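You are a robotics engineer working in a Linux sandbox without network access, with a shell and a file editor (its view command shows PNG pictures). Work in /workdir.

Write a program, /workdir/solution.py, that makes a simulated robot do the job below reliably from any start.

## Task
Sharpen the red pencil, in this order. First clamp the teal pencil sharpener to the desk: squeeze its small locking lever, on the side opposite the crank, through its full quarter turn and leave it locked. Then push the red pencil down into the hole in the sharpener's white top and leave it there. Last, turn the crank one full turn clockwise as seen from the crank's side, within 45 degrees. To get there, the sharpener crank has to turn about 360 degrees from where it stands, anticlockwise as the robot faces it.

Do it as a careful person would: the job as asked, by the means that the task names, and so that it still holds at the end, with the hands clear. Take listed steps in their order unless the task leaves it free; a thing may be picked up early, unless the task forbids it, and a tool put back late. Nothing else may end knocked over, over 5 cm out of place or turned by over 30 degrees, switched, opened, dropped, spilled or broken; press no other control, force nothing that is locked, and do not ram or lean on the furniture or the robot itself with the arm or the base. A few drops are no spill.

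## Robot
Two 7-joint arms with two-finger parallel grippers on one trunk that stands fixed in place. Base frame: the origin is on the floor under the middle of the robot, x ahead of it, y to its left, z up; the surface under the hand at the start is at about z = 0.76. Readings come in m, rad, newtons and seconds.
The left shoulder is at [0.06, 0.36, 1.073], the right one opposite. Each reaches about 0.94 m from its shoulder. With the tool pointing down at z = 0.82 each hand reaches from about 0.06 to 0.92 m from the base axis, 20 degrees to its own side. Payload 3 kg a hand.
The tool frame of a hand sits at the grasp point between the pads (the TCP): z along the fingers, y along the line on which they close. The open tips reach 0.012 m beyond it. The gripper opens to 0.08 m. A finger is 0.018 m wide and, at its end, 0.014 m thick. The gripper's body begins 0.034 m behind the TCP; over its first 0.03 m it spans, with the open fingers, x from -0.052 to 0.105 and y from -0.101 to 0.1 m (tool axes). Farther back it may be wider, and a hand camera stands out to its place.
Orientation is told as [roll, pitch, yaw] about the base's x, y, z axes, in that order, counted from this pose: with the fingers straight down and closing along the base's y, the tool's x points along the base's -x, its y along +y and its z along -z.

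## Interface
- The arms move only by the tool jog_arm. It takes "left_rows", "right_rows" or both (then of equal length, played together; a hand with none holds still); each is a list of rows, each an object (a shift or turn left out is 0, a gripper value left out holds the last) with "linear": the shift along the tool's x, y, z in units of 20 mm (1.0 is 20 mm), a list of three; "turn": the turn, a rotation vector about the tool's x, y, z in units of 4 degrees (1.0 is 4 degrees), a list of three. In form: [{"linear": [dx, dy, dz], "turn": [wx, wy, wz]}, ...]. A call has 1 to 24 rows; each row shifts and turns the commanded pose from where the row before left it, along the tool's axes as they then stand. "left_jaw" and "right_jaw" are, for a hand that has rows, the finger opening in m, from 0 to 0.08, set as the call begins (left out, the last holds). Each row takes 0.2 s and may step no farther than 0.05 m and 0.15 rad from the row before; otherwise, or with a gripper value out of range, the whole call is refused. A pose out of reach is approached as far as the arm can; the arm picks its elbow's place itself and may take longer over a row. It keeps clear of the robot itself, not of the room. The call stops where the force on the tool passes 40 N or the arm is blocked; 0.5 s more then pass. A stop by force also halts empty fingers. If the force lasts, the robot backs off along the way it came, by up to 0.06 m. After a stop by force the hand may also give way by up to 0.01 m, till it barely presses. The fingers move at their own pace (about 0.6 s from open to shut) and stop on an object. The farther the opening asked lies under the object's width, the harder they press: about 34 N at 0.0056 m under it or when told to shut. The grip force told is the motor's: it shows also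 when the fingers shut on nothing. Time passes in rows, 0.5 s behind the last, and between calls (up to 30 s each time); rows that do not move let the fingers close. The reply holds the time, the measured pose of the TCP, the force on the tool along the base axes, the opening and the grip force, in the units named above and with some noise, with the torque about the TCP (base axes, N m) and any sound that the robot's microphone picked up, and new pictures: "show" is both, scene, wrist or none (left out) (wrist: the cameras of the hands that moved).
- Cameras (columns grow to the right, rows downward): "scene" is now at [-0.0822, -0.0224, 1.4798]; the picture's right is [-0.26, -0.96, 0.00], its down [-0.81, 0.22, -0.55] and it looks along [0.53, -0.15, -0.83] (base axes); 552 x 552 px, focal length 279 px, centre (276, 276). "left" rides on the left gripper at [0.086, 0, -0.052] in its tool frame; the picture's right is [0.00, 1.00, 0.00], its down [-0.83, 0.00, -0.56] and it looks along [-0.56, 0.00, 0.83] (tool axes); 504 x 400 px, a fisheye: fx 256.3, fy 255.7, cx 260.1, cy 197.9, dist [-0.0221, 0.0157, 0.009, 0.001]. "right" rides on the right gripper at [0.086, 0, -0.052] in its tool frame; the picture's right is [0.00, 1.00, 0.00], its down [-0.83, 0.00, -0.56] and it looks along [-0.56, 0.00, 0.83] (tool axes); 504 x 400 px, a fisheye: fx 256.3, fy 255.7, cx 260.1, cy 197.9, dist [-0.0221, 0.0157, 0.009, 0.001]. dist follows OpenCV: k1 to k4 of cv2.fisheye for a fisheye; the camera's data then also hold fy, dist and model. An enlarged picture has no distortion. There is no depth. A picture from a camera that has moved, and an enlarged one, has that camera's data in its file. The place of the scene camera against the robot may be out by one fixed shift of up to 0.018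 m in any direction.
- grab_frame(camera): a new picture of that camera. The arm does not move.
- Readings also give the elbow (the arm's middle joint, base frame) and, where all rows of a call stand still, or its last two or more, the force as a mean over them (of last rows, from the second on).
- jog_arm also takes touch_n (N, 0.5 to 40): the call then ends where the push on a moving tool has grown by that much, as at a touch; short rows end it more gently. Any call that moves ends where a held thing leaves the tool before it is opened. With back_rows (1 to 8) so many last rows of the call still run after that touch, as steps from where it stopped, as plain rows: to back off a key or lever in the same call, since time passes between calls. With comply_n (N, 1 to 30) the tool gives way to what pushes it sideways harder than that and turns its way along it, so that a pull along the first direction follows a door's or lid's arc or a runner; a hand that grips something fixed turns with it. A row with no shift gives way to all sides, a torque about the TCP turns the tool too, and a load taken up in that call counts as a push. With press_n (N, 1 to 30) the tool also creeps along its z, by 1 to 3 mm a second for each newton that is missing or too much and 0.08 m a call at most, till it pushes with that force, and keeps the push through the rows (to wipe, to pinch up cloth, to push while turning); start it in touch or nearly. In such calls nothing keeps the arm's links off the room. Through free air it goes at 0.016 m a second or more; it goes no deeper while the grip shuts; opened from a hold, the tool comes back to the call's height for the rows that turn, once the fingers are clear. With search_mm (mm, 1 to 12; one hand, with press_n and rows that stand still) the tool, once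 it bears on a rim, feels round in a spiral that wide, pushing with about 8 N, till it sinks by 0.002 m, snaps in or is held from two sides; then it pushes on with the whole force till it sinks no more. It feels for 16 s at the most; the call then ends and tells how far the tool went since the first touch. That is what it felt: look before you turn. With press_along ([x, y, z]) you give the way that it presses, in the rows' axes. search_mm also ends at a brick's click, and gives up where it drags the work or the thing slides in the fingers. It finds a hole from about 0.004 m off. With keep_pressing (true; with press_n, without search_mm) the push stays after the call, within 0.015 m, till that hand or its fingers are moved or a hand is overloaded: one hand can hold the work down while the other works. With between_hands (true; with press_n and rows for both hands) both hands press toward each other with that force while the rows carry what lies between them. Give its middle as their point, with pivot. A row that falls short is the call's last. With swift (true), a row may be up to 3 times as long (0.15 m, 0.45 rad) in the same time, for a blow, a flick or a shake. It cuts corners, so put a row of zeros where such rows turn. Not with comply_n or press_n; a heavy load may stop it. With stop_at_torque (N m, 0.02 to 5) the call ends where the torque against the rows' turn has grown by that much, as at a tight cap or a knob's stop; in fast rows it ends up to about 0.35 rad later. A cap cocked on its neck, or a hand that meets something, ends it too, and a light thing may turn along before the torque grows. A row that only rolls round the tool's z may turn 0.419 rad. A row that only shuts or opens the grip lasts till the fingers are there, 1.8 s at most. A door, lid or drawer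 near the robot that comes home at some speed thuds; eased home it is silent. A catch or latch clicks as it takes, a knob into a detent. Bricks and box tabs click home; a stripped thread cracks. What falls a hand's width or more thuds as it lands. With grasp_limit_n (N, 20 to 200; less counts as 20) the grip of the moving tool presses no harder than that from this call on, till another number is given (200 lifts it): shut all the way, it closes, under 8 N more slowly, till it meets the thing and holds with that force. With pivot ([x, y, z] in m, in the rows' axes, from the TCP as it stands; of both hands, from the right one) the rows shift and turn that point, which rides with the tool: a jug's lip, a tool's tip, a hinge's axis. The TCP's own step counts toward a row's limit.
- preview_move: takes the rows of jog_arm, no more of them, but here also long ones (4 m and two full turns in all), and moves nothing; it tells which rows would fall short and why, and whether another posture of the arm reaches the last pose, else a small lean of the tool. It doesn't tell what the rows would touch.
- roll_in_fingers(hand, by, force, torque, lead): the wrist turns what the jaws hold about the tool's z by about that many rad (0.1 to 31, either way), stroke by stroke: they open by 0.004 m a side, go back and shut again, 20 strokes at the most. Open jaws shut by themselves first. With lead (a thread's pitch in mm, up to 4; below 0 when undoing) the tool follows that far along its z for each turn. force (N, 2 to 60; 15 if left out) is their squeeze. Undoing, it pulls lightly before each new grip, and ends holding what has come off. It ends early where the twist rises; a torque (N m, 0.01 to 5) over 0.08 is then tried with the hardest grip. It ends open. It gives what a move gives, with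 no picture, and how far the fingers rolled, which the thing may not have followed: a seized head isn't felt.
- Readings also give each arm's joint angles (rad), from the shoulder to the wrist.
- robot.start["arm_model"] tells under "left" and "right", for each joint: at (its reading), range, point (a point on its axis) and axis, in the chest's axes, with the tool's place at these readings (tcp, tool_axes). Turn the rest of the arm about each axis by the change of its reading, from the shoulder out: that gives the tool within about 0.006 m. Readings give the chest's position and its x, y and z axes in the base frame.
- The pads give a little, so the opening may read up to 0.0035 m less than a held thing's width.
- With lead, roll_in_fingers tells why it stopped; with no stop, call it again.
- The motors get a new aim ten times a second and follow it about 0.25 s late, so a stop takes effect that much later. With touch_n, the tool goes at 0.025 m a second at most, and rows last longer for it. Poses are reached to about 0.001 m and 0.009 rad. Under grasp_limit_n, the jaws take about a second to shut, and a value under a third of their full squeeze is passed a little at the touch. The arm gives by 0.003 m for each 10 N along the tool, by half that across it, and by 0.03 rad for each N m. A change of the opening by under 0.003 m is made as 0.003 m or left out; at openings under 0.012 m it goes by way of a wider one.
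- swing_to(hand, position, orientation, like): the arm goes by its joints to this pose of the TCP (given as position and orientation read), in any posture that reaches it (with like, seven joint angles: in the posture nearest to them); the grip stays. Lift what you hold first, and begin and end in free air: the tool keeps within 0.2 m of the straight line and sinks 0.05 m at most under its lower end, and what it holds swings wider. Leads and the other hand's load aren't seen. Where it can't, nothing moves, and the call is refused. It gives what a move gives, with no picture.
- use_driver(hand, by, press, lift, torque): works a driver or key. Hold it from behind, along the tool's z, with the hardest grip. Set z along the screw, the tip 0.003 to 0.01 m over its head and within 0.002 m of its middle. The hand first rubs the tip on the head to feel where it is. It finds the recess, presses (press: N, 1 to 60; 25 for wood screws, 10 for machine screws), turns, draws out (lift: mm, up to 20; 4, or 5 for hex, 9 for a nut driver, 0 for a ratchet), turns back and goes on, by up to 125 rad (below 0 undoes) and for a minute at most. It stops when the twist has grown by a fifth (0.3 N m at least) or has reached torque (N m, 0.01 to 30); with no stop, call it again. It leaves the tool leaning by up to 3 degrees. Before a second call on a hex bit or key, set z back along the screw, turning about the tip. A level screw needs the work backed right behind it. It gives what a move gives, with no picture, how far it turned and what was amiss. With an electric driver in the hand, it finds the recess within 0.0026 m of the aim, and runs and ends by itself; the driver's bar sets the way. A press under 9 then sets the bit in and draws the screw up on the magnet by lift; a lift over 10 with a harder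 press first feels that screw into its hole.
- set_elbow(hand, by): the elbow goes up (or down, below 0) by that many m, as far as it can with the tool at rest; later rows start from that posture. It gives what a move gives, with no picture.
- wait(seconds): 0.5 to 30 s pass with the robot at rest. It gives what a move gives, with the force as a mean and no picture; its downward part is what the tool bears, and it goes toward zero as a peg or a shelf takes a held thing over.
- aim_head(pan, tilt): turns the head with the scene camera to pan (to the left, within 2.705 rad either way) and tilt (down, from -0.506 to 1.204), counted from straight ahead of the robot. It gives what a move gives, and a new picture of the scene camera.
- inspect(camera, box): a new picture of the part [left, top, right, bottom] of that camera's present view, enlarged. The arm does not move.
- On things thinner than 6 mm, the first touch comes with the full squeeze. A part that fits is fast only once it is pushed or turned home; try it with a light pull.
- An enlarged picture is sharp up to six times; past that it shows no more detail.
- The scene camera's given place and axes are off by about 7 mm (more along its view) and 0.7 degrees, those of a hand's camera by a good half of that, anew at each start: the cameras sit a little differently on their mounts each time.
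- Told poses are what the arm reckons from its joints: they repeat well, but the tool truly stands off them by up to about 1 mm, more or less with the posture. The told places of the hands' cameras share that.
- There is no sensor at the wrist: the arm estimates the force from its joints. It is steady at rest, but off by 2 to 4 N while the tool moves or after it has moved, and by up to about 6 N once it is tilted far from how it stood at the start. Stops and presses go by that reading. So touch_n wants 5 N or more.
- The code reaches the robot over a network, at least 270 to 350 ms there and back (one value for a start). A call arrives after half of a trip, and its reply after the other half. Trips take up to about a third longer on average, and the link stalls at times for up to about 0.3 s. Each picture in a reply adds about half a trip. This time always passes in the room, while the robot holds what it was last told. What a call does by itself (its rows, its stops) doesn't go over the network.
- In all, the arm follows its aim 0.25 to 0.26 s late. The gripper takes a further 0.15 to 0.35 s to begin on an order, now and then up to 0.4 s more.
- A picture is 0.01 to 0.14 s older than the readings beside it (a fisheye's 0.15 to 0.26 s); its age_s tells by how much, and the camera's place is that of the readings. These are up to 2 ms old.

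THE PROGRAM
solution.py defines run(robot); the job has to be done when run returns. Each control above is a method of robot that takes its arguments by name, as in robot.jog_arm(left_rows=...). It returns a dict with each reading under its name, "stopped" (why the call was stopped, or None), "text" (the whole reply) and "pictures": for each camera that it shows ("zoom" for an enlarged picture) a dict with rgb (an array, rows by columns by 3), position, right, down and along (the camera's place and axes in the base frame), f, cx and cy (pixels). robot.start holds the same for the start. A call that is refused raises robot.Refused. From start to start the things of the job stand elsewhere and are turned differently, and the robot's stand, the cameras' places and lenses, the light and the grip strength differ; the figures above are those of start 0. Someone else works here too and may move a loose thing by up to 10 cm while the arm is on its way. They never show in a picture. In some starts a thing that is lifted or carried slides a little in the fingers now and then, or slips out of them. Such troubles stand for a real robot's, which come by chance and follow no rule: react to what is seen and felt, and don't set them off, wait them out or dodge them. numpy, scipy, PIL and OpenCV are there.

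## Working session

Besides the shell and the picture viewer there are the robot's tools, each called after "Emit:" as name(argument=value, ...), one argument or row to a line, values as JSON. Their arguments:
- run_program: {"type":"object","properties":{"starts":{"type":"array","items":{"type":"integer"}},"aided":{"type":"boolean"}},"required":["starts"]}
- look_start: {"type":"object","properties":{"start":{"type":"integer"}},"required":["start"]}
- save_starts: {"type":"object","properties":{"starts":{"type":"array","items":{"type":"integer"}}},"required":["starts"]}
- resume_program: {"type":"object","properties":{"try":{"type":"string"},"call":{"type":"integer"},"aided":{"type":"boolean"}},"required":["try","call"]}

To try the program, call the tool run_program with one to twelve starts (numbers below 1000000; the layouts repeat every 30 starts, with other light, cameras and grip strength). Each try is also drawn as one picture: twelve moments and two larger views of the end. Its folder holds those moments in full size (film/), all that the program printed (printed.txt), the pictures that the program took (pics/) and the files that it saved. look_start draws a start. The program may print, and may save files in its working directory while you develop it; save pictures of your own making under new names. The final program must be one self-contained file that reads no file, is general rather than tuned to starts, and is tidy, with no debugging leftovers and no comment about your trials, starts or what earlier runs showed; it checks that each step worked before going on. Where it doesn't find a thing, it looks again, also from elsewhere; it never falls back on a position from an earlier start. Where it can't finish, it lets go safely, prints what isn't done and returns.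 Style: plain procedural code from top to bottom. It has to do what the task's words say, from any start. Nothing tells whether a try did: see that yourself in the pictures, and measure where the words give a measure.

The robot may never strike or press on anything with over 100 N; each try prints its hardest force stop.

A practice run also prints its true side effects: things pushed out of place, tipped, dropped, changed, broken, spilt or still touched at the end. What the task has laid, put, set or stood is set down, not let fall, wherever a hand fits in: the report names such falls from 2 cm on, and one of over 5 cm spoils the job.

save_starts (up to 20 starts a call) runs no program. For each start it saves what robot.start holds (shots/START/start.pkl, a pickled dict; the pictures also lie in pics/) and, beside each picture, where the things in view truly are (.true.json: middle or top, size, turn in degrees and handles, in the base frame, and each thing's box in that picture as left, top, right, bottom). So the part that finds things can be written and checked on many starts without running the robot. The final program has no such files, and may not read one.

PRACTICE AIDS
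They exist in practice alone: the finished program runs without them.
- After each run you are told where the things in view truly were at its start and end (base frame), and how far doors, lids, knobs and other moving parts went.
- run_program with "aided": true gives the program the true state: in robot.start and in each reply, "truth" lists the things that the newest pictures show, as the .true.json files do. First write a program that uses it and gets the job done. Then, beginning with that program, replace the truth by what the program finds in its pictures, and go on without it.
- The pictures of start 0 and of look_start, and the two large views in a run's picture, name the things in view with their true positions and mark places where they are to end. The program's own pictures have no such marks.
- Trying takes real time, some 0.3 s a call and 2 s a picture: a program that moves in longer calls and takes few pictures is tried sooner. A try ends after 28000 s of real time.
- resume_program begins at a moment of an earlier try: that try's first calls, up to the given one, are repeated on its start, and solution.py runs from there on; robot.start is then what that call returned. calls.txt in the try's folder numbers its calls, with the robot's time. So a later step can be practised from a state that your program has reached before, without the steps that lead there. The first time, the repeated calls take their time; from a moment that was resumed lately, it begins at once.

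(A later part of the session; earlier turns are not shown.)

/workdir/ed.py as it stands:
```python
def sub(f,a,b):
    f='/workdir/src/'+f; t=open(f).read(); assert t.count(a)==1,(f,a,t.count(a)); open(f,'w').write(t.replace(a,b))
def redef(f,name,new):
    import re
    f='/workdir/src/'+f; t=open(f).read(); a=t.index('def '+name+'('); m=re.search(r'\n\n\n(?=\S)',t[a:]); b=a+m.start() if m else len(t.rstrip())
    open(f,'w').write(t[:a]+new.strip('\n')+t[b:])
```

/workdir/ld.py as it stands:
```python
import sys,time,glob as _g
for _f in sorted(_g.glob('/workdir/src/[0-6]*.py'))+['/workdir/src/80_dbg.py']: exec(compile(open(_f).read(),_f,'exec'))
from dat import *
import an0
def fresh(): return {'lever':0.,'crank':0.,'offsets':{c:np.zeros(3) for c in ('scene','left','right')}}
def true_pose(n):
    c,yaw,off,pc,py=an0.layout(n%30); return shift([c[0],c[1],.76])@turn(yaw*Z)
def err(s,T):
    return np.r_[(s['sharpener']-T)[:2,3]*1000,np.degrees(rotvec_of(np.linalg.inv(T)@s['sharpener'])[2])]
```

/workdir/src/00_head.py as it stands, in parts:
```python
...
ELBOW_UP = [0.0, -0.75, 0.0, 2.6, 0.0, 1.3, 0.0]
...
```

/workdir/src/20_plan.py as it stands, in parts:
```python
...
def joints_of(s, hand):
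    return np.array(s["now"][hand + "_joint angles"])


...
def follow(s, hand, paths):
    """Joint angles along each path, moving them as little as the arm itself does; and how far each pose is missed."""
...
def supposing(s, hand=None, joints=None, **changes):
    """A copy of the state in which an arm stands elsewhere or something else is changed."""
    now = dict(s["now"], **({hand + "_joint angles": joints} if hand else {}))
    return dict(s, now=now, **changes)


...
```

```bash
cd /workdir; cat src/40_see.py src/42_sharp.py src/44_map.py
```

```text
# ---------------------------------------------------------------- pictures

def project(picture, points):
    """The pixels at which the picture shows these points."""
    x, y, z = [(points - picture["position"]) @ picture[axis] for axis in ("right", "down", "along")]
    if "dist" in picture:
        radius = np.hypot(x, y) + 1e-9
        angle = np.arctan2(radius, z)
        scale = angle * np.polyval([*picture["dist"][::-1], 1], angle ** 2) / radius
    else:
        scale = 1 / np.maximum(z, 1e-6)
    return np.stack([picture["f"] * scale * x + picture["cx"], picture.get("fy", picture["f"]) * scale * y + picture["cy"]], -1)


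def sample(picture, grid):
    """The picture's colours at a grid of points, NaN where it doesn't show them."""
    pixels = (project(picture, grid) - 0.5).astype(np.float32)
    return cv2.remap(picture["rgb"].astype(np.float32), pixels, None, cv2.INTER_LINEAR, borderValue=(np.nan,) * 3)


def plane_grid(middle, right, down, columns, rows):
    return middle + (np.arange(columns) - (columns - 1) / 2)[:, None] * right + (
        np.arange(rows) - (rows - 1) / 2)[:, None, None] * down


def shoot(s, camera, target=None, reach=0.11):
    """A new picture of a camera, enlarged round the target if one is given."""
    if target is None:
        picture = call(s, "grab_frame", camera=camera)["pictures"][camera]
    else:
        lens = dict(s["lenses"][camera])
        if camera in SIDE:
            tool = tool_pose(s, camera)
            lens.update(zip(("right", "down", "along"), CAMERA_AXES @ tool[:3, :3].T), position=place(tool, CAMERA_AT))
        middle = project(lens, target)
        half = lens["f"] * reach / np.linalg.norm(target - lens["position"])
        box = np.clip([middle - half, middle + half], 0, lens["rgb"].shape[1::-1]).round().astype(int)
        picture = call(s, "inspect", camera=camera, box=box.ravel().tolist())["pictures"]["zoom"]
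    picture = dict(picture, camera=camera, told=picture["position"], turned=np.eye(3),
                   arms={hand: (tool_pose(s, hand), arm_body(s, hand, joints_of(s, hand))[1], grip_width(s, hand))
                         for hand in SIDE})
    if camera in SIDE:
        picture["turned"] = tool_pose(s, camera)[:3, :3]
    keep(s, picture)  #DBG
    return corrected(picture, s["offsets"])


def corrected(picture, offsets):
    """The picture with its camera's place put right by the offset found for that camera's mount."""
    return dict(picture, position=picture["told"] + picture["turned"] @ offsets[picture["camera"]])


def look_poses(target, azimuths, dips, distances):
    """Tool poses from which the hand's camera looks at the target, for all mixes of these values."""
    tools = leaning([0], np.array(dips) - CAMERA_DIP, azimuths)
    return np.concatenate([shift(target) @ tools @ shift(-CAMERA_AT - distance * CAMERA_AXES[2]) for distance in distances])


def look_from(s, hand, poses, bias=0):
    """Takes the hand to the cheapest of these poses. False if none is safe."""
    paths = travel(hand, tool_pose(s, hand), poses, 6)
    costs = rate(s, hand, paths, fingers(0.08))[0] + passing_cost(s, hand, paths, fingers(0.08)) + bias
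    if costs.min() > 1.5:
        return False
    s["last"] = hand
    go(s, hand, [*paths[costs.argmin()], poses[costs.argmin()]], FAST, 0.08)
    return True


def ray_depth(solid, pose, origin, rays):
    """How far along each ray it meets the solid that stands at the pose; inf where it doesn't."""
    middle, half, axis = solid
    start = (place(np.linalg.inv(pose), origin) - middle) / half
    ways = np.moveaxis((rays @ pose[:3, :3] + 1e-9) / half, -1, 0)
    spans = [(-start[k] / ways[k], 1 / np.abs(ways[k])) for k in range(3) if axis in (None, k)]
    if axis is not None:
        i, j = axis - 1, axis - 2
        square = ways[i] ** 2 + ways[j] ** 2
        centre = -(start[i] * ways[i] + start[j] * ways[j]) / square
        spans.append((centre, np.sqrt(np.maximum(centre ** 2 - (start[i] ** 2 + start[j] ** 2 - 1) / square, 0))))
    near = np.maximum.reduce([centre - width for centre, width in spans])
    far = np.minimum.reduce([centre + width for centre, width in spans])
    return np.where((near < far) & (near > 0), near, np.inf)


def unhidden(picture, grid):
    """The picture's colours at a grid of points, NaN where one of the robot's hands is in the way."""
    step = 1 + len(grid) // 150
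    rays = grid[step // 2::step, step // 2::step] - picture["position"]
    hidden = np.zeros(rays.shape[:2], bool)
    for hand, (tool, _, opening) in picture["arms"].items():
        for middle, half, axis in fingers(opening) + HAND[:2 if hand == picture["camera"] else None]:
            hidden |= ray_depth((middle, np.add(half, 0.005), axis), tool, picture["position"], rays) < 1
    colours = sample(picture, grid)
    colours[cv2.resize(hidden.astype(np.uint8), grid.shape[1::-1]) > 0] = np.nan
    return colours


# ---------------------------------------------------------------- seeing the sharpener

def colour_classes(colours):
    """For each pixel how teal, white and black it is, from -1 to 1; 0 where it isn't seen."""
    red, green, blue = np.moveaxis(colours, -1, 0)
    bright = colours.max(-1) + 10
    teal = np.minimum.reduce([(green - red - 12) / bright - 0.08, (green - blue) / bright + 0.16,
                              (blue - green) / bright + 0.32, (green - red - 18) / 120]) / 0.1
    white = np.minimum((0.31 - np.ptp(colours, axis=-1) / bright) / 0.08, (bright - 115) / 30)
    black = np.minimum.reduce([(120 - bright) / 25, (blue - red + 22) / 10, -teal])
    return np.nan_to_num(np.clip(np.stack([teal, np.minimum(white, 0.6 - teal), black], -1), -1, 1)).astype(np.float32)


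def patch_of(picture, pose, cell, slack):
    """The part of a picture round the sharpener, in cells of a given size at the sharpener's distance."""
    middle = place(pose, SHARPENER_MIDDLE)
    along = unit(middle - picture["position"])
    right = unit(np.cross(along, Z))
    steps = cell * np.array([right, np.cross(along, right)])
    margin = int(slack / cell)
    size = int(0.17 / cell) + 2 * margin
    grid = plane_grid(middle, *steps, size, size)
    return {"picture": picture, "classes": colour_classes(unhidden(picture, grid)), "middle": middle, "steps": steps,
            "rays": grid[margin:-margin, margin:-margin] - picture["position"], "margin": margin, "cell": cell}


def drawing(patch, pose, lever, crank):
    """Where the sharpener would show teal, white and black in the patch."""
    parts = [(pose, solid, colour) for solid, colour in PAINTED]
    parts += [(pose @ turn(lever * X, LEVER_HUB), solid, colour) for solid, colour in ((TAB, WHITE), (STEM, STEEL))]
    parts += [(pose @ turn(-crank * X, CRANK_HUB), solid, colour) for solid, colour in ((HANDLE, WHITE), (WEB, STEEL))]
    depths = np.array([ray_depth(solid, at, patch["picture"]["position"], patch["rays"]) for at, solid, _ in parts])
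    colours = np.array([colour for *_, colour in parts], np.float32)
    return colours[depths.argmin(0)] * np.isfinite(depths.min(0))[..., None]


def peak_of(values):
    """The place of the highest value, in fractions of a step."""
    best = int(np.clip(np.argmax(values), 1, len(values) - 2))
    before, here, after = values[best - 1:best + 2]
    return best + np.clip(0.5 * (after - before) / max(2 * here - before - after, 1e-9), -1, 1)


def match(patch, pose, lever, crank):
    """The area on which the drawing agrees with the patch where it fits best, and where its middle is then."""
    scores = cv2.matchTemplate(patch["classes"], drawing(patch, pose, lever, crank), cv2.TM_CCORR)
    scores = cv2.GaussianBlur(scores, (0, 0), 1)
    cells = np.array([peak_of(scores.max(0)), peak_of(scores.max(1))]) - patch["margin"]
    return scores.max() * patch["cell"] ** 2, patch["middle"] + cells @ patch["steps"]


def best_angle(patches, angles, state):
    """The angle at which the sharpener's drawing fits best; state gives pose, lever and crank for an angle."""
    scores = [sum(match(patch, *state(angle))[0] for patch in patches) for angle in angles]
    return np.interp(peak_of(scores), range(len(angles)), angles)


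def sighting(s, picture, slack):
    """How well the picture shows the sharpener near its place, 1 at best, and how far from that place."""
    patch = patch_of(corrected(picture, s["offsets"]), s["sharpener"], 0.001, slack)
    state = s["sharpener"], s["lever"], s["crank"]
    score, middle = match(patch, *state)
    inner = slice(patch["margin"], -patch["margin"])
    seen = (drawing(patch, *state).sum(-1) * patch["classes"][inner, inner].any(-1)).sum() * patch["cell"] ** 2
    return score / max(seen, 0.002), middle - patch["middle"]


def fit_sharpener(s, pictures, cell, slack, spins, calibrate=False):
    """Moves the sharpener's pose to where the pictures show it.

    With calibrate, the offsets of the cameras from their told places are fitted too.
    """
    pose = s["sharpener"]
    patches = [patch_of(corrected(picture, s["offsets"]), pose, cell, slack) for picture in pictures]
    pose = pose @ turn(best_angle(patches, spins * DEG, lambda spin: (pose @ turn(spin * Z), s["lever"], s["crank"])) * Z)
    sights = [unit(match(patch, pose, s["lever"], s["crank"])[1] - patch["picture"]["position"]) for patch in patches]

    def offsets_of(values):
        return {**s["offsets"], **dict(zip(SIDE, values[2:].reshape(-1, 3)))}

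    def misses(values):
        middle = [*values[:2], DESK_Z + SHARPENER_MIDDLE[2]]
        off = [np.cross(middle - corrected(picture, offsets_of(values))["position"], sight)
               for picture, sight in zip(pictures, sights)]
        return np.concatenate(off + [0.1 * values[2:]])

    values = least_squares(misses, [*pose[:2, 3], *[0] * 6 * calibrate], loss="soft_l1", f_scale=0.002).x
    s["res"] = misses(values)[:3 * len(pictures)]  #DBG
    s["sharpener"], s["offsets"] = moved_to(pose, [*values[:2], DESK_Z]), offsets_of(values)


def fit_lever_and_crank(s, pictures):
    """Reads the lever's angle once it has been pushed, and the crank's within half a turn of where it is thought to be.

    Only small white things count, so that glare or paper is not taken for the tab or the handle.
    """
    pose = s["sharpener"]
    patches = [patch_of(corrected(picture, s["offsets"]), pose, 0.0012, 0.003) for picture in pictures]
    disc = cv2.getStructuringElement(cv2.MORPH_ELLIPSE, (21, 21))
    for patch in patches:
        patch["classes"][..., 1] = 2 * cv2.morphologyEx(np.maximum(patch["classes"][..., 1], 0), cv2.MORPH_TOPHAT, disc)
    if s["lever"] != 0:
        s["lever"] = best_angle(patches, np.arange(-10, 101, 5) * DEG, lambda angle: (pose, angle, s["crank"]))
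    for steps in (np.arange(-180, 181, 12), np.arange(-12, 13, 3)):
        s["crank"] = best_angle(patches, s["crank"] + steps * DEG, lambda angle: (pose, s["lever"], angle))


def spot_sharpener(s, pictures):
    """Finds the sharpener roughly, anywhere on the desk. False if the pictures don't show it."""
    grid = plane_grid(np.array([0.55, 0, DESK_Z + BODY[0][2]]), 0.005 * X, 0.005 * Y, 160, 240)
    teal = sum(np.maximum(colour_classes(unhidden(picture, grid))[..., 0], 0) for picture in pictures)
    teal = cv2.GaussianBlur(teal, (0, 0), 6)
    for _ in range(5):
        spot = grid[np.unravel_index(teal.argmax(), teal.shape)]
        teal[np.linalg.norm(grid - spot, axis=-1) < 0.08] = 0
        s["sharpener"] = shift([*spot[:2], DESK_Z])
        fit_sharpener(s, pictures, 0.003, 0.04, np.arange(-15, 376, 15))
        fit_sharpener(s, pictures, 0.002, 0.015, np.arange(-20, 21, 5))
        dbg(s, "spot", s["sharpener"][:2, 3] * 1000, np.array([sighting(s, picture, 0.012)[0] for picture in pictures]))  #DBG
        if sum(sighting(s, picture, 0.012)[0] > 0.45 for picture in pictures) >= 2:
            return True
    return False


# ---------------------------------------------------------------- mapping the other things

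def stereo(first, second):
    """A depth picture from two pictures taken side by side, and the points that it shows."""
    focal, reach, size = 220, 96, 560
    base = second["position"] - first["position"]
    right = unit(base)
    down = unit(np.cross(first["along"], right))
    rays = plane_grid(np.cross(right, down), right / focal, down / focal, size + 2 * reach, size)
    views = [unhidden(picture, picture["position"] + rays) for picture in (first, second)]
    matcher = cv2.StereoSGBM_create(0, reach, 5, 600, 2400, 1, 31, 10, 60, 1, cv2.STEREO_SGBM_MODE_SGBM_3WAY)
    disparity = matcher.compute(*[np.nan_to_num(view).astype(np.uint8) for view in views]) / 16
    seen = [ndimage.minimum_filter(np.isfinite(view[..., 0]), 9) for view in views]
    rows, columns = np.indices(disparity.shape)
    good = seen[0] & seen[1][rows, columns - disparity.clip(0).astype(int)] & (disparity > 4)
    over_desk = disparity - focal * np.linalg.norm(base) * rays[..., 2] / (DESK_Z - first["position"][2])
    disparity -= np.median(np.append(over_desk[good & (np.abs(over_desk) < 1.5)], 0))
    depth = focal * np.linalg.norm(base) / np.where(good, disparity, np.nan)
    points = first["position"] + rays[good] * depth[good, None]
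    for _, balls, _ in first["arms"].values():
        points = points[spatial.distance.cdist(points, balls).min(1) > 2.5 * BALL]
    return {"position": first["position"], "right": right, "down": down, "along": np.cross(right, down), "f": focal,
            "cx": size / 2 + reach, "cy": size / 2, "depth": depth.astype(np.float32)}, points.astype(np.float32)


def map_room(s, pairs):
    """Notes for each cell of the map how far it is from the nearest other thing that stands on the desk."""
    views, clouds = zip(*[stereo(*[corrected(picture, s["offsets"]) for picture in pair]) for pair in pairs])
    edges = [corner + MAP_CELL * np.arange(count + 1) for corner, count in zip(MAP_CORNER, MAP_SHAPE)]
    cells = np.argwhere(sum(np.histogramdd(cloud, edges)[0] for cloud in clouds) >= 4)
    points = MAP_CORNER + (cells + 0.5) * MAP_CELL
    hits = passes = 0
    for view in views:
        pixels = project(view, points).T[::-1]
        beyond = ndimage.map_coordinates(view["depth"], pixels - 0.5, order=0, cval=np.nan)
        beyond = beyond - (points - view["position"]) @ view["along"]
        hits, passes = hits + (np.abs(beyond) < 0.012), passes + (beyond > 0.012)
    own = distance_to(HOUSING + [TAB, CRANK_SWEEP, STANDING_PENCIL], place(np.linalg.inv(s["sharpener"]), points)) < 0.025
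    free = np.ones(MAP_SHAPE, bool)
    free[tuple(cells[(hits >= 2) & (hits > passes / 2) & ~own & (points[:, 2] > DESK_Z + 0.025)].T)] = False
    groups, _ = ndimage.label(~free, np.ones((3, 3, 3)))
    free |= np.bincount(groups.ravel())[groups] < 12
    s["room"] = (ndimage.distance_transform_edt(free) * MAP_CELL).astype(np.float32)
```

```bash
cd /workdir; cat src/46_pencil.py src/50_look.py; cat t28.py t34.py; cat build.sh chk.py
```

```text
# ---------------------------------------------------------------- seeing the pencil

def redness(colours):
    """High for red alone: not for the orange of wood, nor for blue."""
    return np.nan_to_num(np.minimum(colours @ np.float32([1, -2, 1]), np.maximum(colours @ np.float32([2, -2, 0]), 0)))


def red_ridges(colours, cell):
    """How much redder than its surroundings each pixel is, counting only what is as thin as a pencil."""
    red = cv2.GaussianBlur(redness(colours), (0, 0), 0.001 / cell)
    return cv2.morphologyEx(red, cv2.MORPH_TOPHAT, cv2.getStructuringElement(cv2.MORPH_ELLIPSE, (int(0.016 / cell) | 1,) * 2))


def red_line(picture, plane, reach, angles, avoid=()):
    """The likeliest pose for the pencil's red part in the xy of the plane."""
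    cell = 0.0015
    grid = plane_grid(plane[:3, 3], cell * plane[:3, 0], cell * plane[:3, 1], *[int(2 * r / cell) for r in reach])
    ridges = np.minimum(red_ridges(unhidden(picture, grid), cell), 80)
    for pose in avoid:
        ridges[np.linalg.norm(grid - pose[:3, 3], axis=-1) < 0.06] = 0
    window = plane_grid(np.zeros(3), cell * X, cell * Y, 115, 115)
    options = []
    for angle in np.array(angles) * DEG:
        along, across, _ = np.abs(np.moveaxis(place(turn(-angle * Z), window), -1, 0))
        kernel = (across < 0.003) * (2.0 * (along < RED_LENGTH / 2) - (along < 0.085)) - 0.25 * (
            (np.abs(across - 0.012) < 0.003) & (along < RED_LENGTH / 2))
        response = cv2.filter2D(ridges, -1, kernel / (kernel > 0).sum(), borderType=cv2.BORDER_CONSTANT)
        options.append((response.max(), angle, response.argmax()))
    _, angle, index = max(options)
    return moved_to(plane @ turn(angle * Z), grid.reshape(-1, 3)[index])


def trace(picture, line):
    """Sets a line found by red_line exactly on the red. Gives its pose and where along its x the red is seen."""
    cell = 0.0005
    along, across = np.arange(-200, 201) * cell, np.arange(-40, 41) * cell
    for _ in range(2):
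        grid = plane_grid(line[:3, 3], cell * line[:3, 0], cell * line[:3, 1], len(along), len(across))
        ridges = red_ridges(unhidden(picture, grid), cell) * (np.abs(across) < 0.009)[:, None]
        typical = np.percentile(ridges.max(0), 70)
        red = ndimage.binary_opening(ridges[34:47].mean(0) > max(0.35 * typical, 20), np.ones(10))
        if red.sum() < 40:
            break
        weights = np.clip(ridges[:, red] / ridges[:, red].max(0) - 0.3, 0, 0.3)
        middles = across @ weights / weights.sum(0)
        slope, offset = least_squares(lambda v: v[0] * along[red] + v[1] - middles, [0, 0], loss="cauchy", f_scale=0.0005).x
        line = line @ shift(offset * Y) @ turn(slope * Z)
    return line, along[red]


def lead_contrast(picture, end):
    """How plainly the red dot of a pencil's lead shows, a bare cone's length beyond this end of its red."""
    cell = 0.0005
    middle = place(end, (PENCIL_LENGTH - RED_LENGTH) * X)
    red = redness(sample(picture, plane_grid(middle, cell * end[:3, 0], cell * end[:3, 1], 41, 37)))
    return (cv2.GaussianBlur(red, (0, 0), 1.2) - cv2.GaussianBlur(red, (0, 0), 5))[15:22, 16:31].max()


def lying_pencil(pictures, near, slack):
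    """The pose of the pencil on the desk near a place, x toward its point, and how plain it is which end that is.

    The pose is None if no red line of the pencil's length, give or take the slack, is seen there.
    """
    lines, lead = [], 0
    for picture in pictures:
        line, red = trace(picture, red_line(picture, shift(near[:3, 3]), (0.13, 0.13), range(0, 180, 3)))
        dbg_list.append((len(red) * 0.5, np.ptp(red) * 1000 if len(red) else 0))  #DBG
        if len(red) > 200 and abs(np.ptp(red) - RED_LENGTH) < slack:
            line, to_end = line @ shift((red[0] + red[-1]) / 2 * X), shift(np.ptp(red) / 2 * X)
            if lines and line[:3, 0] @ lines[0][:3, 0] < 0:
                line = line @ turn(np.pi * Z)
            lead += lead_contrast(picture, line @ to_end) - lead_contrast(picture, line @ turn(np.pi * Z) @ to_end)
            lines.append(line)
    dbg_list.append(float(lead))  #DBG
    if not lines:
        return None, 0
    line = between(lines[0], lines[-1], 0.5) @ turn(np.pi * (lead < 0) * Z)
    return line @ shift((PENCIL_LENGTH - RED_LENGTH) / 2 * X), abs(lead)


def pencil_over_hole(s, picture, expected):
    """The pencil at or over the hole as the picture shows it in the xz of its expected pose.

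    Gives its pose, told by the lower end of its red, and the length over which red is seen; or None.
    The sharpener in the same picture shows how far the camera is off.
    """
    quality, off = sighting(s, picture, 0.04 if picture["camera"] == "scene" else 0.01)
    picture = dict(picture, position=picture["position"] - off)
    plane = expected @ turn(90 * DEG * X)
    line, red = trace(picture, red_line(picture, plane, (0.12, 0.08), range(-45, 46, 3)))
    dbg(s, "over hole", picture["camera"], quality, off * 1000, len(red) / 2, np.ptp(red) * 1000 if len(red) else 0)  #DBG
    if quality < 0.4 or len(red) < 130:
        return None
    lower_end = red[-1] - PENCIL_RADIUS * np.tan(np.arcsin(unit(line[:3, 3] - picture["position"]) @ line[:3, 0]))
    return line @ shift((lower_end + PENCIL_LENGTH / 2 - RED_LENGTH) * X) @ turn(-90 * DEG * X), lower_end - red[0]


# ---------------------------------------------------------------- going to look

def survey(s):
    """Looks over the whole desk with both hands, finds the sharpener and maps the other things."""
    for drawn_back in (0, 0.06, 0.12):
        triples = []
        for hand in SIDE:
            for position, yaw in STATIONS[hand]:
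                station = shift(position - drawn_back * X * (yaw == 0)) @ leaning([0], [-22], [yaw])[0]
                triples.append([])
                for corner in shift(np.array([(-0.035, 0), (0, 0.04), (0.035, 0)]) @ CAMERA_AXES[:2]):
                    go(s, hand, [*travel(hand, tool_pose(s, hand), station @ corner, 2), station @ corner], FAST, 0.08)
                    triples[-1].append(shoot(s, hand))
            park(s, hand)
        if spot_sharpener(s, [triple[-1] for triple in triples]):
            map_room(s, [pair for triple in triples for pair in itertools.combinations(triple, 2)])
            return
    raise Upset("the sharpener is not to be seen")


def measure_sharpener(s, loose=True):
    """Measures the sharpener's pose, lever and crank from several sides; searches for it if it is gone."""
    for _ in range(4):
        s["tag"] = "sharp"  #DBG
        target, pictures = place(s["sharpener"], SHARPENER_MIDDLE), []
        for hand in SIDE:
            for azimuth in (80, 45, 5):
                poses = look_poses(target, -SIDE[hand] * (azimuth + np.array([0, -12, 12, -24])), [45, 35], [0.3, 0.26])
                if look_from(s, hand, poses, 0.03 * np.arange(len(poses))):
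                    pictures.append(shoot(s, hand, target))
            park(s, hand)
        if len(pictures) >= 2:
            trial = supposing(s)
            fit_sharpener(trial, pictures, 0.003, 0.04, loose * np.arange(-180, 181, 12))
            fit_sharpener(trial, pictures, 0.0015, 0.015, loose * np.arange(-12, 13, 3), True)
            fit_lever_and_crank(trial, pictures)
            fit_sharpener(trial, pictures, 0.0008, 0.005, loose * np.arange(-3, 4), True)
            qualities = [sighting(trial, picture, 0.003)[0] for picture in pictures]
            measured(trial, qualities)  #DBG
            moved = np.linalg.norm((trial["sharpener"] - s["sharpener"])[:3, 3])
            if moved < 0.03 and min(qualities) > 0.2 and np.median(qualities) > 0.45:
                s.update(trial)
                return
        s["tag"] = "map"  #DBG
        survey(s)
    raise Upset("the sharpener can't be measured")


def doubt(s, name, pose):
    """Breaks the step off to look for a thing anew, unless that was just done and it was found at this same pose."""
    if apart(s["doubted"], pose) > 0.005:
        s["doubted"] = pose
        raise Upset(f"the {name} is no longer where it was")


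def check_sharpener(s, hand):
    """Makes sure, with the camera of a hand that is near it, that the sharpener has not been moved."""
    s["tag"] = "stay"  #DBG
    quality, off = sighting(s, shoot(s, hand), 0.03)
    dbg(s, "stayed", quality, off * 1000)  #DBG
    if quality < 0.15 or np.linalg.norm(off) > 0.008:
        doubt(s, "sharpener", s["sharpener"])


def pencil_seen_closely(s, guess):
    """The pose of the pencil that seems to lie at the guess, from a close look; None if it isn't there."""
    pictures, target = [], guess[:3, 3]
    hand = "left" if target[1] > -0.05 else "right"
    for azimuth in (0, 50, 95, -40):
        poses = look_poses(target, -SIDE[hand] * (azimuth + np.array([0, 15, -15])), [65, 50, 80, 95], [0.26, 0.33])
        if look_from(s, hand, poses, 0.015 * np.arange(len(poses))):
            pictures.append(shoot(s, hand, target, 0.13))
            pencil, certainty = lying_pencil(pictures, guess, 0.012)
            dbg(s, "close", hand, azimuth, certainty, pencil_error(s, pencil), dbg_list)  #DBG
            dbg_list.clear()  #DBG
            if certainty > 15:
                break
    park(s, hand)
    if pictures and certainty > 10 and room_gap(s, pencil[:3, 3] + 0.03 * Z) > 0.015:
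        return pencil
    return None


def find_pencil(s):
    """Searches the desk for the red pencil, with the head first and then with the hands."""
    s["tag"] = "find"  #DBG
    wrong = []
    for camera in ("scene", "left", "right") * 2:
        if camera in SIDE:
            position, yaw = STATIONS[camera][-1]
            drawn_back = 0.2 if len(wrong) < 3 else 0
            look_from(s, camera, shift(position - drawn_back * X) @ leaning([0], [-10, 0], [yaw]))
        picture = shoot(s, camera)
        if camera in SIDE:
            park(s, camera)
        guess = red_line(picture, shift((0.55, 0, DESK_Z + PENCIL_RADIUS)), (0.4, 0.6), range(0, 180, 4), wrong)
        dbg(s, "guess", camera, guess[:2, 3] * 1000)  #DBG
        pencil = pencil_seen_closely(s, guess)
        if pencil is not None:
            return pencil
        wrong.append(guess)
    raise Upset("the red pencil is not to be seen")


def pencil_under(s, hand, pencil):
    """The pose of the pencil as the hand that hovers over it sees it now."""
    s["tag"] = "hover"  #DBG
    seen, _ = lying_pencil([shoot(s, hand)], pencil, 0.022)
    if seen is not None and seen[:3, 0] @ pencil[:3, 0] < 0:
        seen = seen @ shift((RED_LENGTH - PENCIL_LENGTH) * X) @ turn(np.pi * Z)
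    dbg(s, "hover", pencil_error(s, seen), dbg_list)  #DBG
    dbg_list.clear()  #DBG
    if seen is not None and apart(seen, pencil) < 0.02:
        return seen
    doubt(s, "pencil", pencil)
    return pencil


def views_of_hole(s, hand, toward):
    """Pictures of the hole and what is over it: by the head and, if more are asked for, by the given hand.

    They look roughly along the level direction toward.
    """
    s["tag"] = "hole"  #DBG
    target = place(s["sharpener"], HOLE_MOUTH) + 0.03 * Z
    yield shoot(s, "scene", target, 0.19)
    for spread in ((0, -15, 15, -30, 30), (-45, 45, -60, 60)):
        azimuths = np.arctan2(toward[1], toward[0]) / DEG + np.array(spread)
        if look_from(s, hand, look_poses(target, azimuths, [15, 25], [0.3, 0.36])):
            picture = shoot(s, hand, target, 0.19)
            park(s, hand)
            yield picture


def see_held_pencil(s, hand, held):
    """The pose that the pencil has in the tool's frame while it is held over the hole."""
    tool = tool_pose(s, hand)
    for picture in views_of_hole(s, OTHER[hand], tool[:3, 1] * np.sign(tool[0, 1])):
        seen = pencil_over_hole(s, picture, tool @ held)
        dbg(s, "held", picture["camera"], seen and held_error(s, seen[0]), "model", held_error(s, tool @ held))  #DBG
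        if seen and (abs(seen[1] - RED_LENGTH) < 0.008 or apart(seen[0], tool @ held) < 0.008):
            return np.linalg.inv(tool) @ seen[0]
    if holds(s, hand, 2 * PENCIL_RADIUS):
        s["unseen"].append(tool[:3, 2])
    raise Upset("the pencil in the fingers is not to be seen")


def pencil_stands(s):
    """Whether the pencil stands in the hole, down to its bottom."""
    mouth = place(s["sharpener"], HOLE_MOUTH)
    for picture in views_of_hole(s, "left" if mouth[1] > -0.05 else "right", X):
        way = mouth - picture["position"]
        upright = shift(mouth + (PENCIL_LENGTH / 2 - HOLE_DEPTH) * Z) @ turn(np.arctan2(way[0], -way[1]) * Z) @ turn(90 * DEG * Y)
        seen = pencil_over_hole(s, picture, upright)
        if seen:
            lower_end = place(seen[0], (RED_LENGTH - PENCIL_LENGTH / 2) * X)
            dbg(s, "stands", (lower_end - mouth) * 1000, seen[1], truths(s, "p"))  #DBG
            if np.linalg.norm(lower_end - mouth) < 0.008 and abs(seen[1] - (PENCIL_LENGTH - HOLE_DEPTH)) < 0.014:
                return True
    return False


from t11 import *
head=np.array([-0.07,0,1.49])
def det(s,hand,r):
    off=(r[WAY-3]-r[WAY])[:3,3]*(1,SIDE[hand],1); return int(np.argmin(np.linalg.norm(DETOURS-off,axis=1)))
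def one(n):
    s=state(n); s['lenses']={'scene':{'position':head}}; s['unseen']=[]
    t=time.time()
    home=s['sharpener']
    s['now']['time_s']=0
    s['sharpener']=roomy_place(s,home); t1=time.time()-t
    c,pusher,hc,hr=lever_choice(s); pc,pr,_=lever_routes(s,pusher)
    out=f'{n} t{t1:.0f} mv{apart(home,s["sharpener"])*1000:.0f} lever {c:.1f} {pusher} push {pc[0]:.1f} d{det(s,pusher,pr[0])} pass {passing_cost(s,pusher,pr[:1,:WAY+1],fingers(0))[0]:.1f} hold {hc[0]:.1f} d{det(s,OTHER[pusher],hr[0])} pass {passing_cost(s,OTHER[pusher],hr[:1,:WAY+1],fingers(0))[0]:.1f}'
    works=s['sharpener']@nudge_works()
    hand,costs,routes=min([(hand,*best_routes(s,hand,works,0,carried=fingers(0))[:2]) for hand in SIDE],key=lambda o:o[1][0])
    out+=f' nudge {costs[0]:.1f}'
    s['solids']=HOUSING+[STANDING_PENCIL]
    cc,hand,co=crank_choice(s); costs,routes,_=handle_routes(s,hand,STROKE,co)
    out+=f' | crank {cc:.1f} {hand} route {costs[0]:.1f} d{det(s,hand,routes[0])} pass {passing_cost(s,hand,routes[:1,:WAY+1],fingers(.03))[0]:.1f}'
    print(out,flush=True)
if __name__=='__main__':
    with mp.Pool(2) as p: p.map(one,range(30),1)
from t11 import *
import re
def dbg(s,*a): print('   ',*a)
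def go(s,h,p,*a,**k): print('    GO'); raise StopIteration
def call(s,*a,**k): raise StopIteration
def setj(s,h,J):
    s['now'][h+'_joint angles']=list(J); T=arm_chain(s,h,np.array(J))[2]
    s['now'][h+'_position']=T[:3,3]; s['now'][h+'_orientation']=Rotation.from_matrix((T@FINGERS_DOWN)[:3,:3]).as_euler('xyz'); s['now'][h+'_grip_width']=.03
def jog(s,h,path,*a,**k):
    J=follow(s,h,np.array([[path[-1]]*3]))[0][0,-1]; print('    back',round(apart(path[0],path[-1]),3),J); setj(s,h,J)
import t11
for name in ('dbg','go','call','jog'): park.__globals__[name]=globals()[name]
for run,n,h,J in (('036_start240',0,'right',[0.702,1.063,-0.068,0.93,-0.545,1.763,-2.379]),('034_start204',24,'left',[1.482,0.541,-0.956,2.337,-0.335,0.031,-0.143]),('035_start234',24,'left',[1.457,0.555,-0.799,2.37,0.538,-0.138,-0.899]),('039_start86',26,'left',[1.18,1.103,0.216,0.881,-0.421,1.566,-0.464])):
    s=state(n); s['solids']=HOUSING+[STANDING_PENCIL]
    if n==0: s['sharpener']=shift([.579,-.073,.76])@turn(-2*DEG*Z)
    setj(s,h,J); print(run); back_off(s,h)
    try: park(s,h)
    except StopIteration: pass
    hand=h; tool=tool_pose(s,h); carried=fingers(.03)
    joints = np.linspace(joints_of(s, hand), ELBOW_UP, 11)[None, 1:]
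    swing = arm_chain(s, hand, joints)[2]
    print('      ',posture_cost(s, hand, joints, carried),why(s), passing_cost(s, hand, swing, carried),tool[2,3],swing[0,:,2,3], s['arms'][h]['range'])
#!/bin/bash
# build.sh aided | dev | final
cd /workdir/src
case $1 in
 aided) cat 00_head.py 10_geo.py 20_plan.py 30_move.py 60_job.py 80_dbg.py 90_aided.py > ../solution.py;;
 dev) cat 00_head.py 10_geo.py 20_plan.py 30_move.py 4*.py 5*.py 60_job.py 80_dbg.py $2 > ../solution.py;;
 final) cat 00_head.py 10_geo.py 20_plan.py 30_move.py 4*.py 5*.py 60_job.py | grep -v '#DBG' > ../solution.py;;
esac
python -m py_compile ../solution.py && wc -l ../solution.py
import ast,re,builtins
t=open('solution.py').read(); m=ast.parse(t)
top=set()
for n in m.body:
    if isinstance(n,(ast.FunctionDef,ast.ClassDef)): top.add(n.name)
    elif isinstance(n,ast.Assign): top|={x.id for tg in n.targets for x in ast.walk(tg) if isinstance(x,ast.Name)}
    elif isinstance(n,(ast.Import,ast.ImportFrom)): top|={(a.asname or a.name) for a in n.names}
loads={x.id for x in ast.walk(m) if isinstance(x,ast.Name) and isinstance(x.ctx,ast.Load)}
print('unused top',top-loads)
for f in m.body:
    if isinstance(f,ast.FunctionDef):
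        st={x.id for x in ast.walk(f) if isinstance(x,ast.Name) and isinstance(x.ctx,ast.Store)}|{x.arg for x in ast.walk(f) if isinstance(x,ast.arg)}|{x.name for x in ast.walk(f) if isinstance(x,(ast.FunctionDef,ast.ExceptHandler))}
        ld={x.id for x in ast.walk(f) if isinstance(x,ast.Name) and isinstance(x.ctx,ast.Load)}
        if st-ld-{'_',f.name,None}: print(f.name,'unused',st-ld-{'_',f.name,None})
        if ld-st-top-set(dir(builtins)): print(f.name,'UNDEFINED',ld-st-top-set(dir(builtins)))
        if (st-{f.name})&top: print(f.name,'shadows',(st-{f.name})&top)
print(sorted(set(re.findall(r's\["([a-z ]+)"\]',t))))
print([ (i+1,l) for i,l in enumerate(t.split('\n')) if re.search(r'dbg|DBG|truth|open\(|pickle|tag',l)])
print('long',[(i+1,len(l)) for i,l in enumerate(t.split('\n')) if len(l)>130])
```

```bash
cd /workdir; cp -r src src_old5; cat > e5.py <<'E'
from ed import *
sub('30_move.py','''    joints = np.linspace(joints_of(s, hand), ELBOW_UP, 11)[None, 1:]
''','''    resting = follow(supposing(s, hand, ELBOW_UP), hand, rest[None, None])[0][0, 0]
    joints = np.linspace(joints_of(s, hand), resting, 11)[None, 1:]
''')
E
python e5.py; ./build.sh dev; OMP_NUM_THREADS=1 python t34.py 2>&1 | cut -c1-330
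```

```text
1488 ../solution.py
036_start240
    back 0.015 [ 0.71  1.11 -0.07  0.83 -0.54  1.82 -2.4 ]
    park right [113.86  11.32   1.61  99.39 208.32   6.12] [7.9]
    GO
       [6.05] room4.8 roomB1.1 [0.] 0.8990368711644051 [0.95 1.   1.04 1.08 1.11 1.13 1.14 1.15 1.14 1.13] [[-2.86234, 2.86234], [-1.72788, 1.72788], [-2.86234, 2.86234], [0.10472, 3.03687], [-2.86234, 2.86234], [-0.57596, 3.12414], [-3.64774, 2.07694]]
034_start204
    back 0.06 [ 1.8   0.41 -1.23  2.43 -0.4   0.14 -0.11]
    park left [  53.38   46.02  123.16  857.46 1533.85   49.68] [0.22]
    swing left [ 1.8   0.41 -1.23  2.43 -0.4   0.14 -0.11]
       [4.37] j30.2 room4.2 [0.] 0.9426907979161265 [0.92 0.92 0.93 0.95 0.98 1.01 1.04 1.07 1.1  1.13] [[-2.86234, 2.86234], [-1.72788, 1.72788], [-2.86234, 2.86234], [0.10472, 3.03687], [-2.86234, 2.86234], [-0.57596, 3.12414], [-3.64774, 2.07694]]
035_start234
    back 0.06 [ 1.85  0.5  -1.15  2.48  0.58 -0.04 -0.9 ]
    park left [ 3.58  3.64  3.51  4.72 26.92  3.84] [2.7]
    swing left [ 1.85  0.5  -1.15  2.48  0.58 -0.04 -0.9 ]
       [4.32] room4.2 [0.] 0.9415500288730513 [0.91 0.9  0.91 0.93 0.96 1.   1.04 1.07 1.1  1.13] [[-2.86234, 2.86234], [-1.72788, 1.72788], [-2.86234, 2.86234], [0.10472, 3.03687], [-2.86234, 2.86234], [-0.57596, 3.12414], [-3.64774, 2.07694]]
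039_start86
    back 0.015 [ 1.2   1.13  0.21  0.8  -0.42  1.62 -0.48]
    park left [0.15 5.   0.15 0.43 0.35 4.56] [9.24]
    GO
       [6.53] arm6.4 [0.] 0.8629974515480279 [0.92 0.98 1.03 1.07 1.11 1.13 1.15 1.15 1.14 1.13] [[-2.86234, 2.86234], [-1.72788, 1.72788], [-2.86234, 2.86234], [0.10472, 3.03687], [-2.86234, 2.86234], [-0.57596, 3.12414], [-3.64774, 2.07694]]
```

```bash
cd /workdir; cat t11.py; OMP_NUM_THREADS=1 timeout 570 python t28.py 2>&1 | sort -n
```

```text
from ld import *
import multiprocessing as mp
G=np.stack(np.meshgrid(*[np.arange(n) for n in MAP_SHAPE],indexing='ij'),-1).astype(np.float32)*MAP_CELL+MAP_CORNER+MAP_CELL/2
def state(n):
    S=an0.start(n); c,yaw,off,pc,py=an0.layout(n)
    s=fresh(); s.update(now=dict(S),arms=S['arm_model'],chest=shift(S['chest position']),solids=HOUSING+[WEB,HANDLE,TAB],sharpener=true_pose(n))
    s['room']=np.minimum.reduce(list(an0.room(G,off,distance_to).values())).astype(np.float32)
    for h in SIDE: s['now'][h+'_joint angles']=ELBOW_UP; s['now'][h+'_joint angles']=follow(s,h,np.array([[shift(PARK[h])@FINGERS_DOWN]*4]))[0][0,-1]
    return s
def one(n):
    s=state(n); home=s['sharpener']
    def cost_at(pose):
        there = supposing(s, sharpener=pose)
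        crowded = lack(room_gap(s, place(pose, skin(s["solids"], 0.02))).min(), 0.04, 0.02)
        return lever_choice(there)[0] + crank_choice(there)[0] + crowded
    c0=cost_at(home); out=f'{n} {home[:2,3]} az{np.degrees(np.arctan2(home[1,0],home[0,0])):.0f} c0 {c0:.1f}'
    if c0>3:
        for spin in (-24,0,17):
            out+=f' | {spin}: '+' '.join(f'{cost_at(shift(0.038*place(turn(w*DEG*Z),X))@home@turn(spin*DEG*Z)):.1f}' for w in (135,180,225))
    print(out,flush=True)
if __name__=='__main__':
    with mp.Pool(2) as p: p.map(one,range(30),1)
0 t62 mv56 lever 1.1 right push 0.4 d0 pass 0.0 hold 0.0 d0 pass 0.0 nudge 0.8 | crank 2.6 right route 0.8 d1 pass 0.0
1 t61 mv56 lever 1.5 left push 0.6 d1 pass 0.0 hold 0.0 d0 pass 0.0 nudge 0.8 | crank 0.1 left route 0.0 d0 pass 0.0
2 t7 mv0 lever 0.6 right push 0.2 d0 pass 0.0 hold 0.0 d0 pass 0.0 nudge 0.8 | crank 0.1 left route 0.0 d0 pass 0.0
3 t5 mv0 lever 0.6 right push 0.2 d0 pass 0.0 hold 0.0 d0 pass 0.0 nudge 0.8 | crank 0.1 left route 0.0 d0 pass 0.0
4 t7 mv0 lever 0.4 left push 0.1 d0 pass 0.0 hold 0.0 d0 pass 0.0 nudge 0.8 | crank 0.0 right route 0.0 d0 pass 0.0
5 t5 mv0 lever 0.6 left push 0.1 d0 pass 0.0 hold 0.1 d0 pass 0.0 nudge 0.8 | crank 0.0 right route 0.0 d0 pass 0.0
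6 t6 mv0 lever 0.7 right push 0.2 d0 pass 0.0 hold 0.0 d0 pass 0.0 nudge 0.8 | crank 2.2 left route 0.0 d0 pass 0.0
7 t6 mv0 lever 0.8 left push 0.1 d0 pass 0.0 hold 0.0 d0 pass 0.0 nudge 0.8 | crank 0.0 right route 0.0 d0 pass 0.0
8 t55 mv63 lever 0.3 left push 0.0 d0 pass 0.0 hold 0.0 d0 pass 0.0 nudge 0.8 | crank 0.3 right route 0.0 d0 pass 0.0
9 t7 mv0 lever 1.8 left push 0.5 d1 pass 0.0 hold 0.1 d1 pass 0.0 nudge 0.8 | crank 0.0 right route 0.0 d0 pass 0.0
10 t8 mv0 lever 0.4 left push 0.0 d0 pass 0.0 hold 0.0 d0 pass 0.0 nudge 0.8 | crank 0.1 right route 0.0 d0 pass 0.0
11 t6 mv0 lever 0.4 left push 0.0 d0 pass 0.0 hold 0.0 d1 pass 0.0 nudge 0.8 | crank 0.9 right route 0.0 d0 pass 0.0
12 t7 mv0 lever 0.7 left push 0.0 d0 pass 0.0 hold 0.0 d0 pass 0.0 nudge 0.8 | crank 0.0 right route 0.0 d0 pass 0.0
13 t64 mv56 lever 0.9 left push 0.1 d0 pass 0.0 hold 0.0 d0 pass 0.0 nudge 0.8 | crank 0.1 left route 0.0 d0 pass 0.0
14 t68 mv63 lever 1.2 right push 0.6 d1 pass 0.0 hold 0.0 d0 pass 0.0 nudge 0.8 | crank 0.1 right route 0.2 d0 pass 0.0
15 t6 mv0 lever 1.1 right push 0.5 d4 pass 0.0 hold 0.0 d0 pass 0.0 nudge 0.8 | crank 0.6 left route 0.5 d4 pass 0.0
16 t6 mv0 lever 0.6 right push 0.1 d0 pass 0.0 hold 0.0 d0 pass 0.0 nudge 0.8 | crank 0.0 left route 0.0 d0 pass 0.0
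17 t6 mv0 lever 2.0 left push 0.5 d1 pass 0.0 hold 0.0 d0 pass 0.0 nudge 0.8 | crank 0.1 left route 0.0 d0 pass 0.0
18 t7 mv0 lever 0.6 left push 0.1 d0 pass 0.0 hold 0.0 d0 pass 0.0 nudge 0.8 | crank 0.8 right route 0.0 d0 pass 0.0
19 t7 mv0 lever 1.1 right push 0.5 d3 pass 0.0 hold 0.0 d0 pass 0.0 nudge 0.8 | crank 1.2 left route 0.6 d4 pass 0.0
20 t7 mv0 lever 0.7 left push 0.3 d0 pass 0.0 hold 0.0 d0 pass 0.0 nudge 0.8 | crank 0.0 right route 0.0 d0 pass 0.0
21 t7 mv0 lever 2.9 left push 1.4 d0 pass 0.0 hold 0.1 d0 pass 0.0 nudge 0.8 | crank 0.0 right route 0.0 d0 pass 0.0
22 t7 mv0 lever 0.6 left push 0.1 d0 pass 0.0 hold 0.0 d0 pass 0.0 nudge 0.8 | crank 0.0 right route 0.0 d0 pass 0.0
23 t6 mv0 lever 0.3 left push 0.0 d0 pass 0.0 hold 0.0 d0 pass 0.0 nudge 0.8 | crank 0.0 right route 0.0 d0 pass 0.0
24 t6 mv0 lever 0.8 right push 0.4 d1 pass 0.0 hold 0.0 d0 pass 0.0 nudge 0.8 | crank 0.0 left route 0.0 d0 pass 0.0
25 t6 mv0 lever 0.6 right push 0.2 d0 pass 0.0 hold 0.0 d0 pass 0.0 nudge 0.8 | crank 1.5 left route 0.0 d0 pass 0.0
26 t5 mv0 lever 0.6 right push 0.2 d0 pass 0.0 hold 0.0 d0 pass 0.0 nudge 0.8 | crank 0.3 left route 0.0 d0 pass 0.0
27 t65 mv63 lever 0.4 left push 0.1 d0 pass 0.0 hold 0.0 d0 pass 0.0 nudge 0.8 | crank 0.1 right route 0.0 d0 pass 0.0
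28 t6 mv0 lever 0.4 left push 0.0 d0 pass 0.0 hold 0.0 d0 pass 0.0 nudge 0.8 | crank 0.1 right route 0.0 d0 pass 0.0
29 t67 mv38 lever 0.8 right push 0.3 d0 pass 0.0 hold 0.0 d0 pass 0.0 nudge 0.8 | crank 1.1 left route 0.0 d1 pass 0.0
```

```bash
cd /workdir; ./build.sh dev
```

```text
1488 ../solution.py
```

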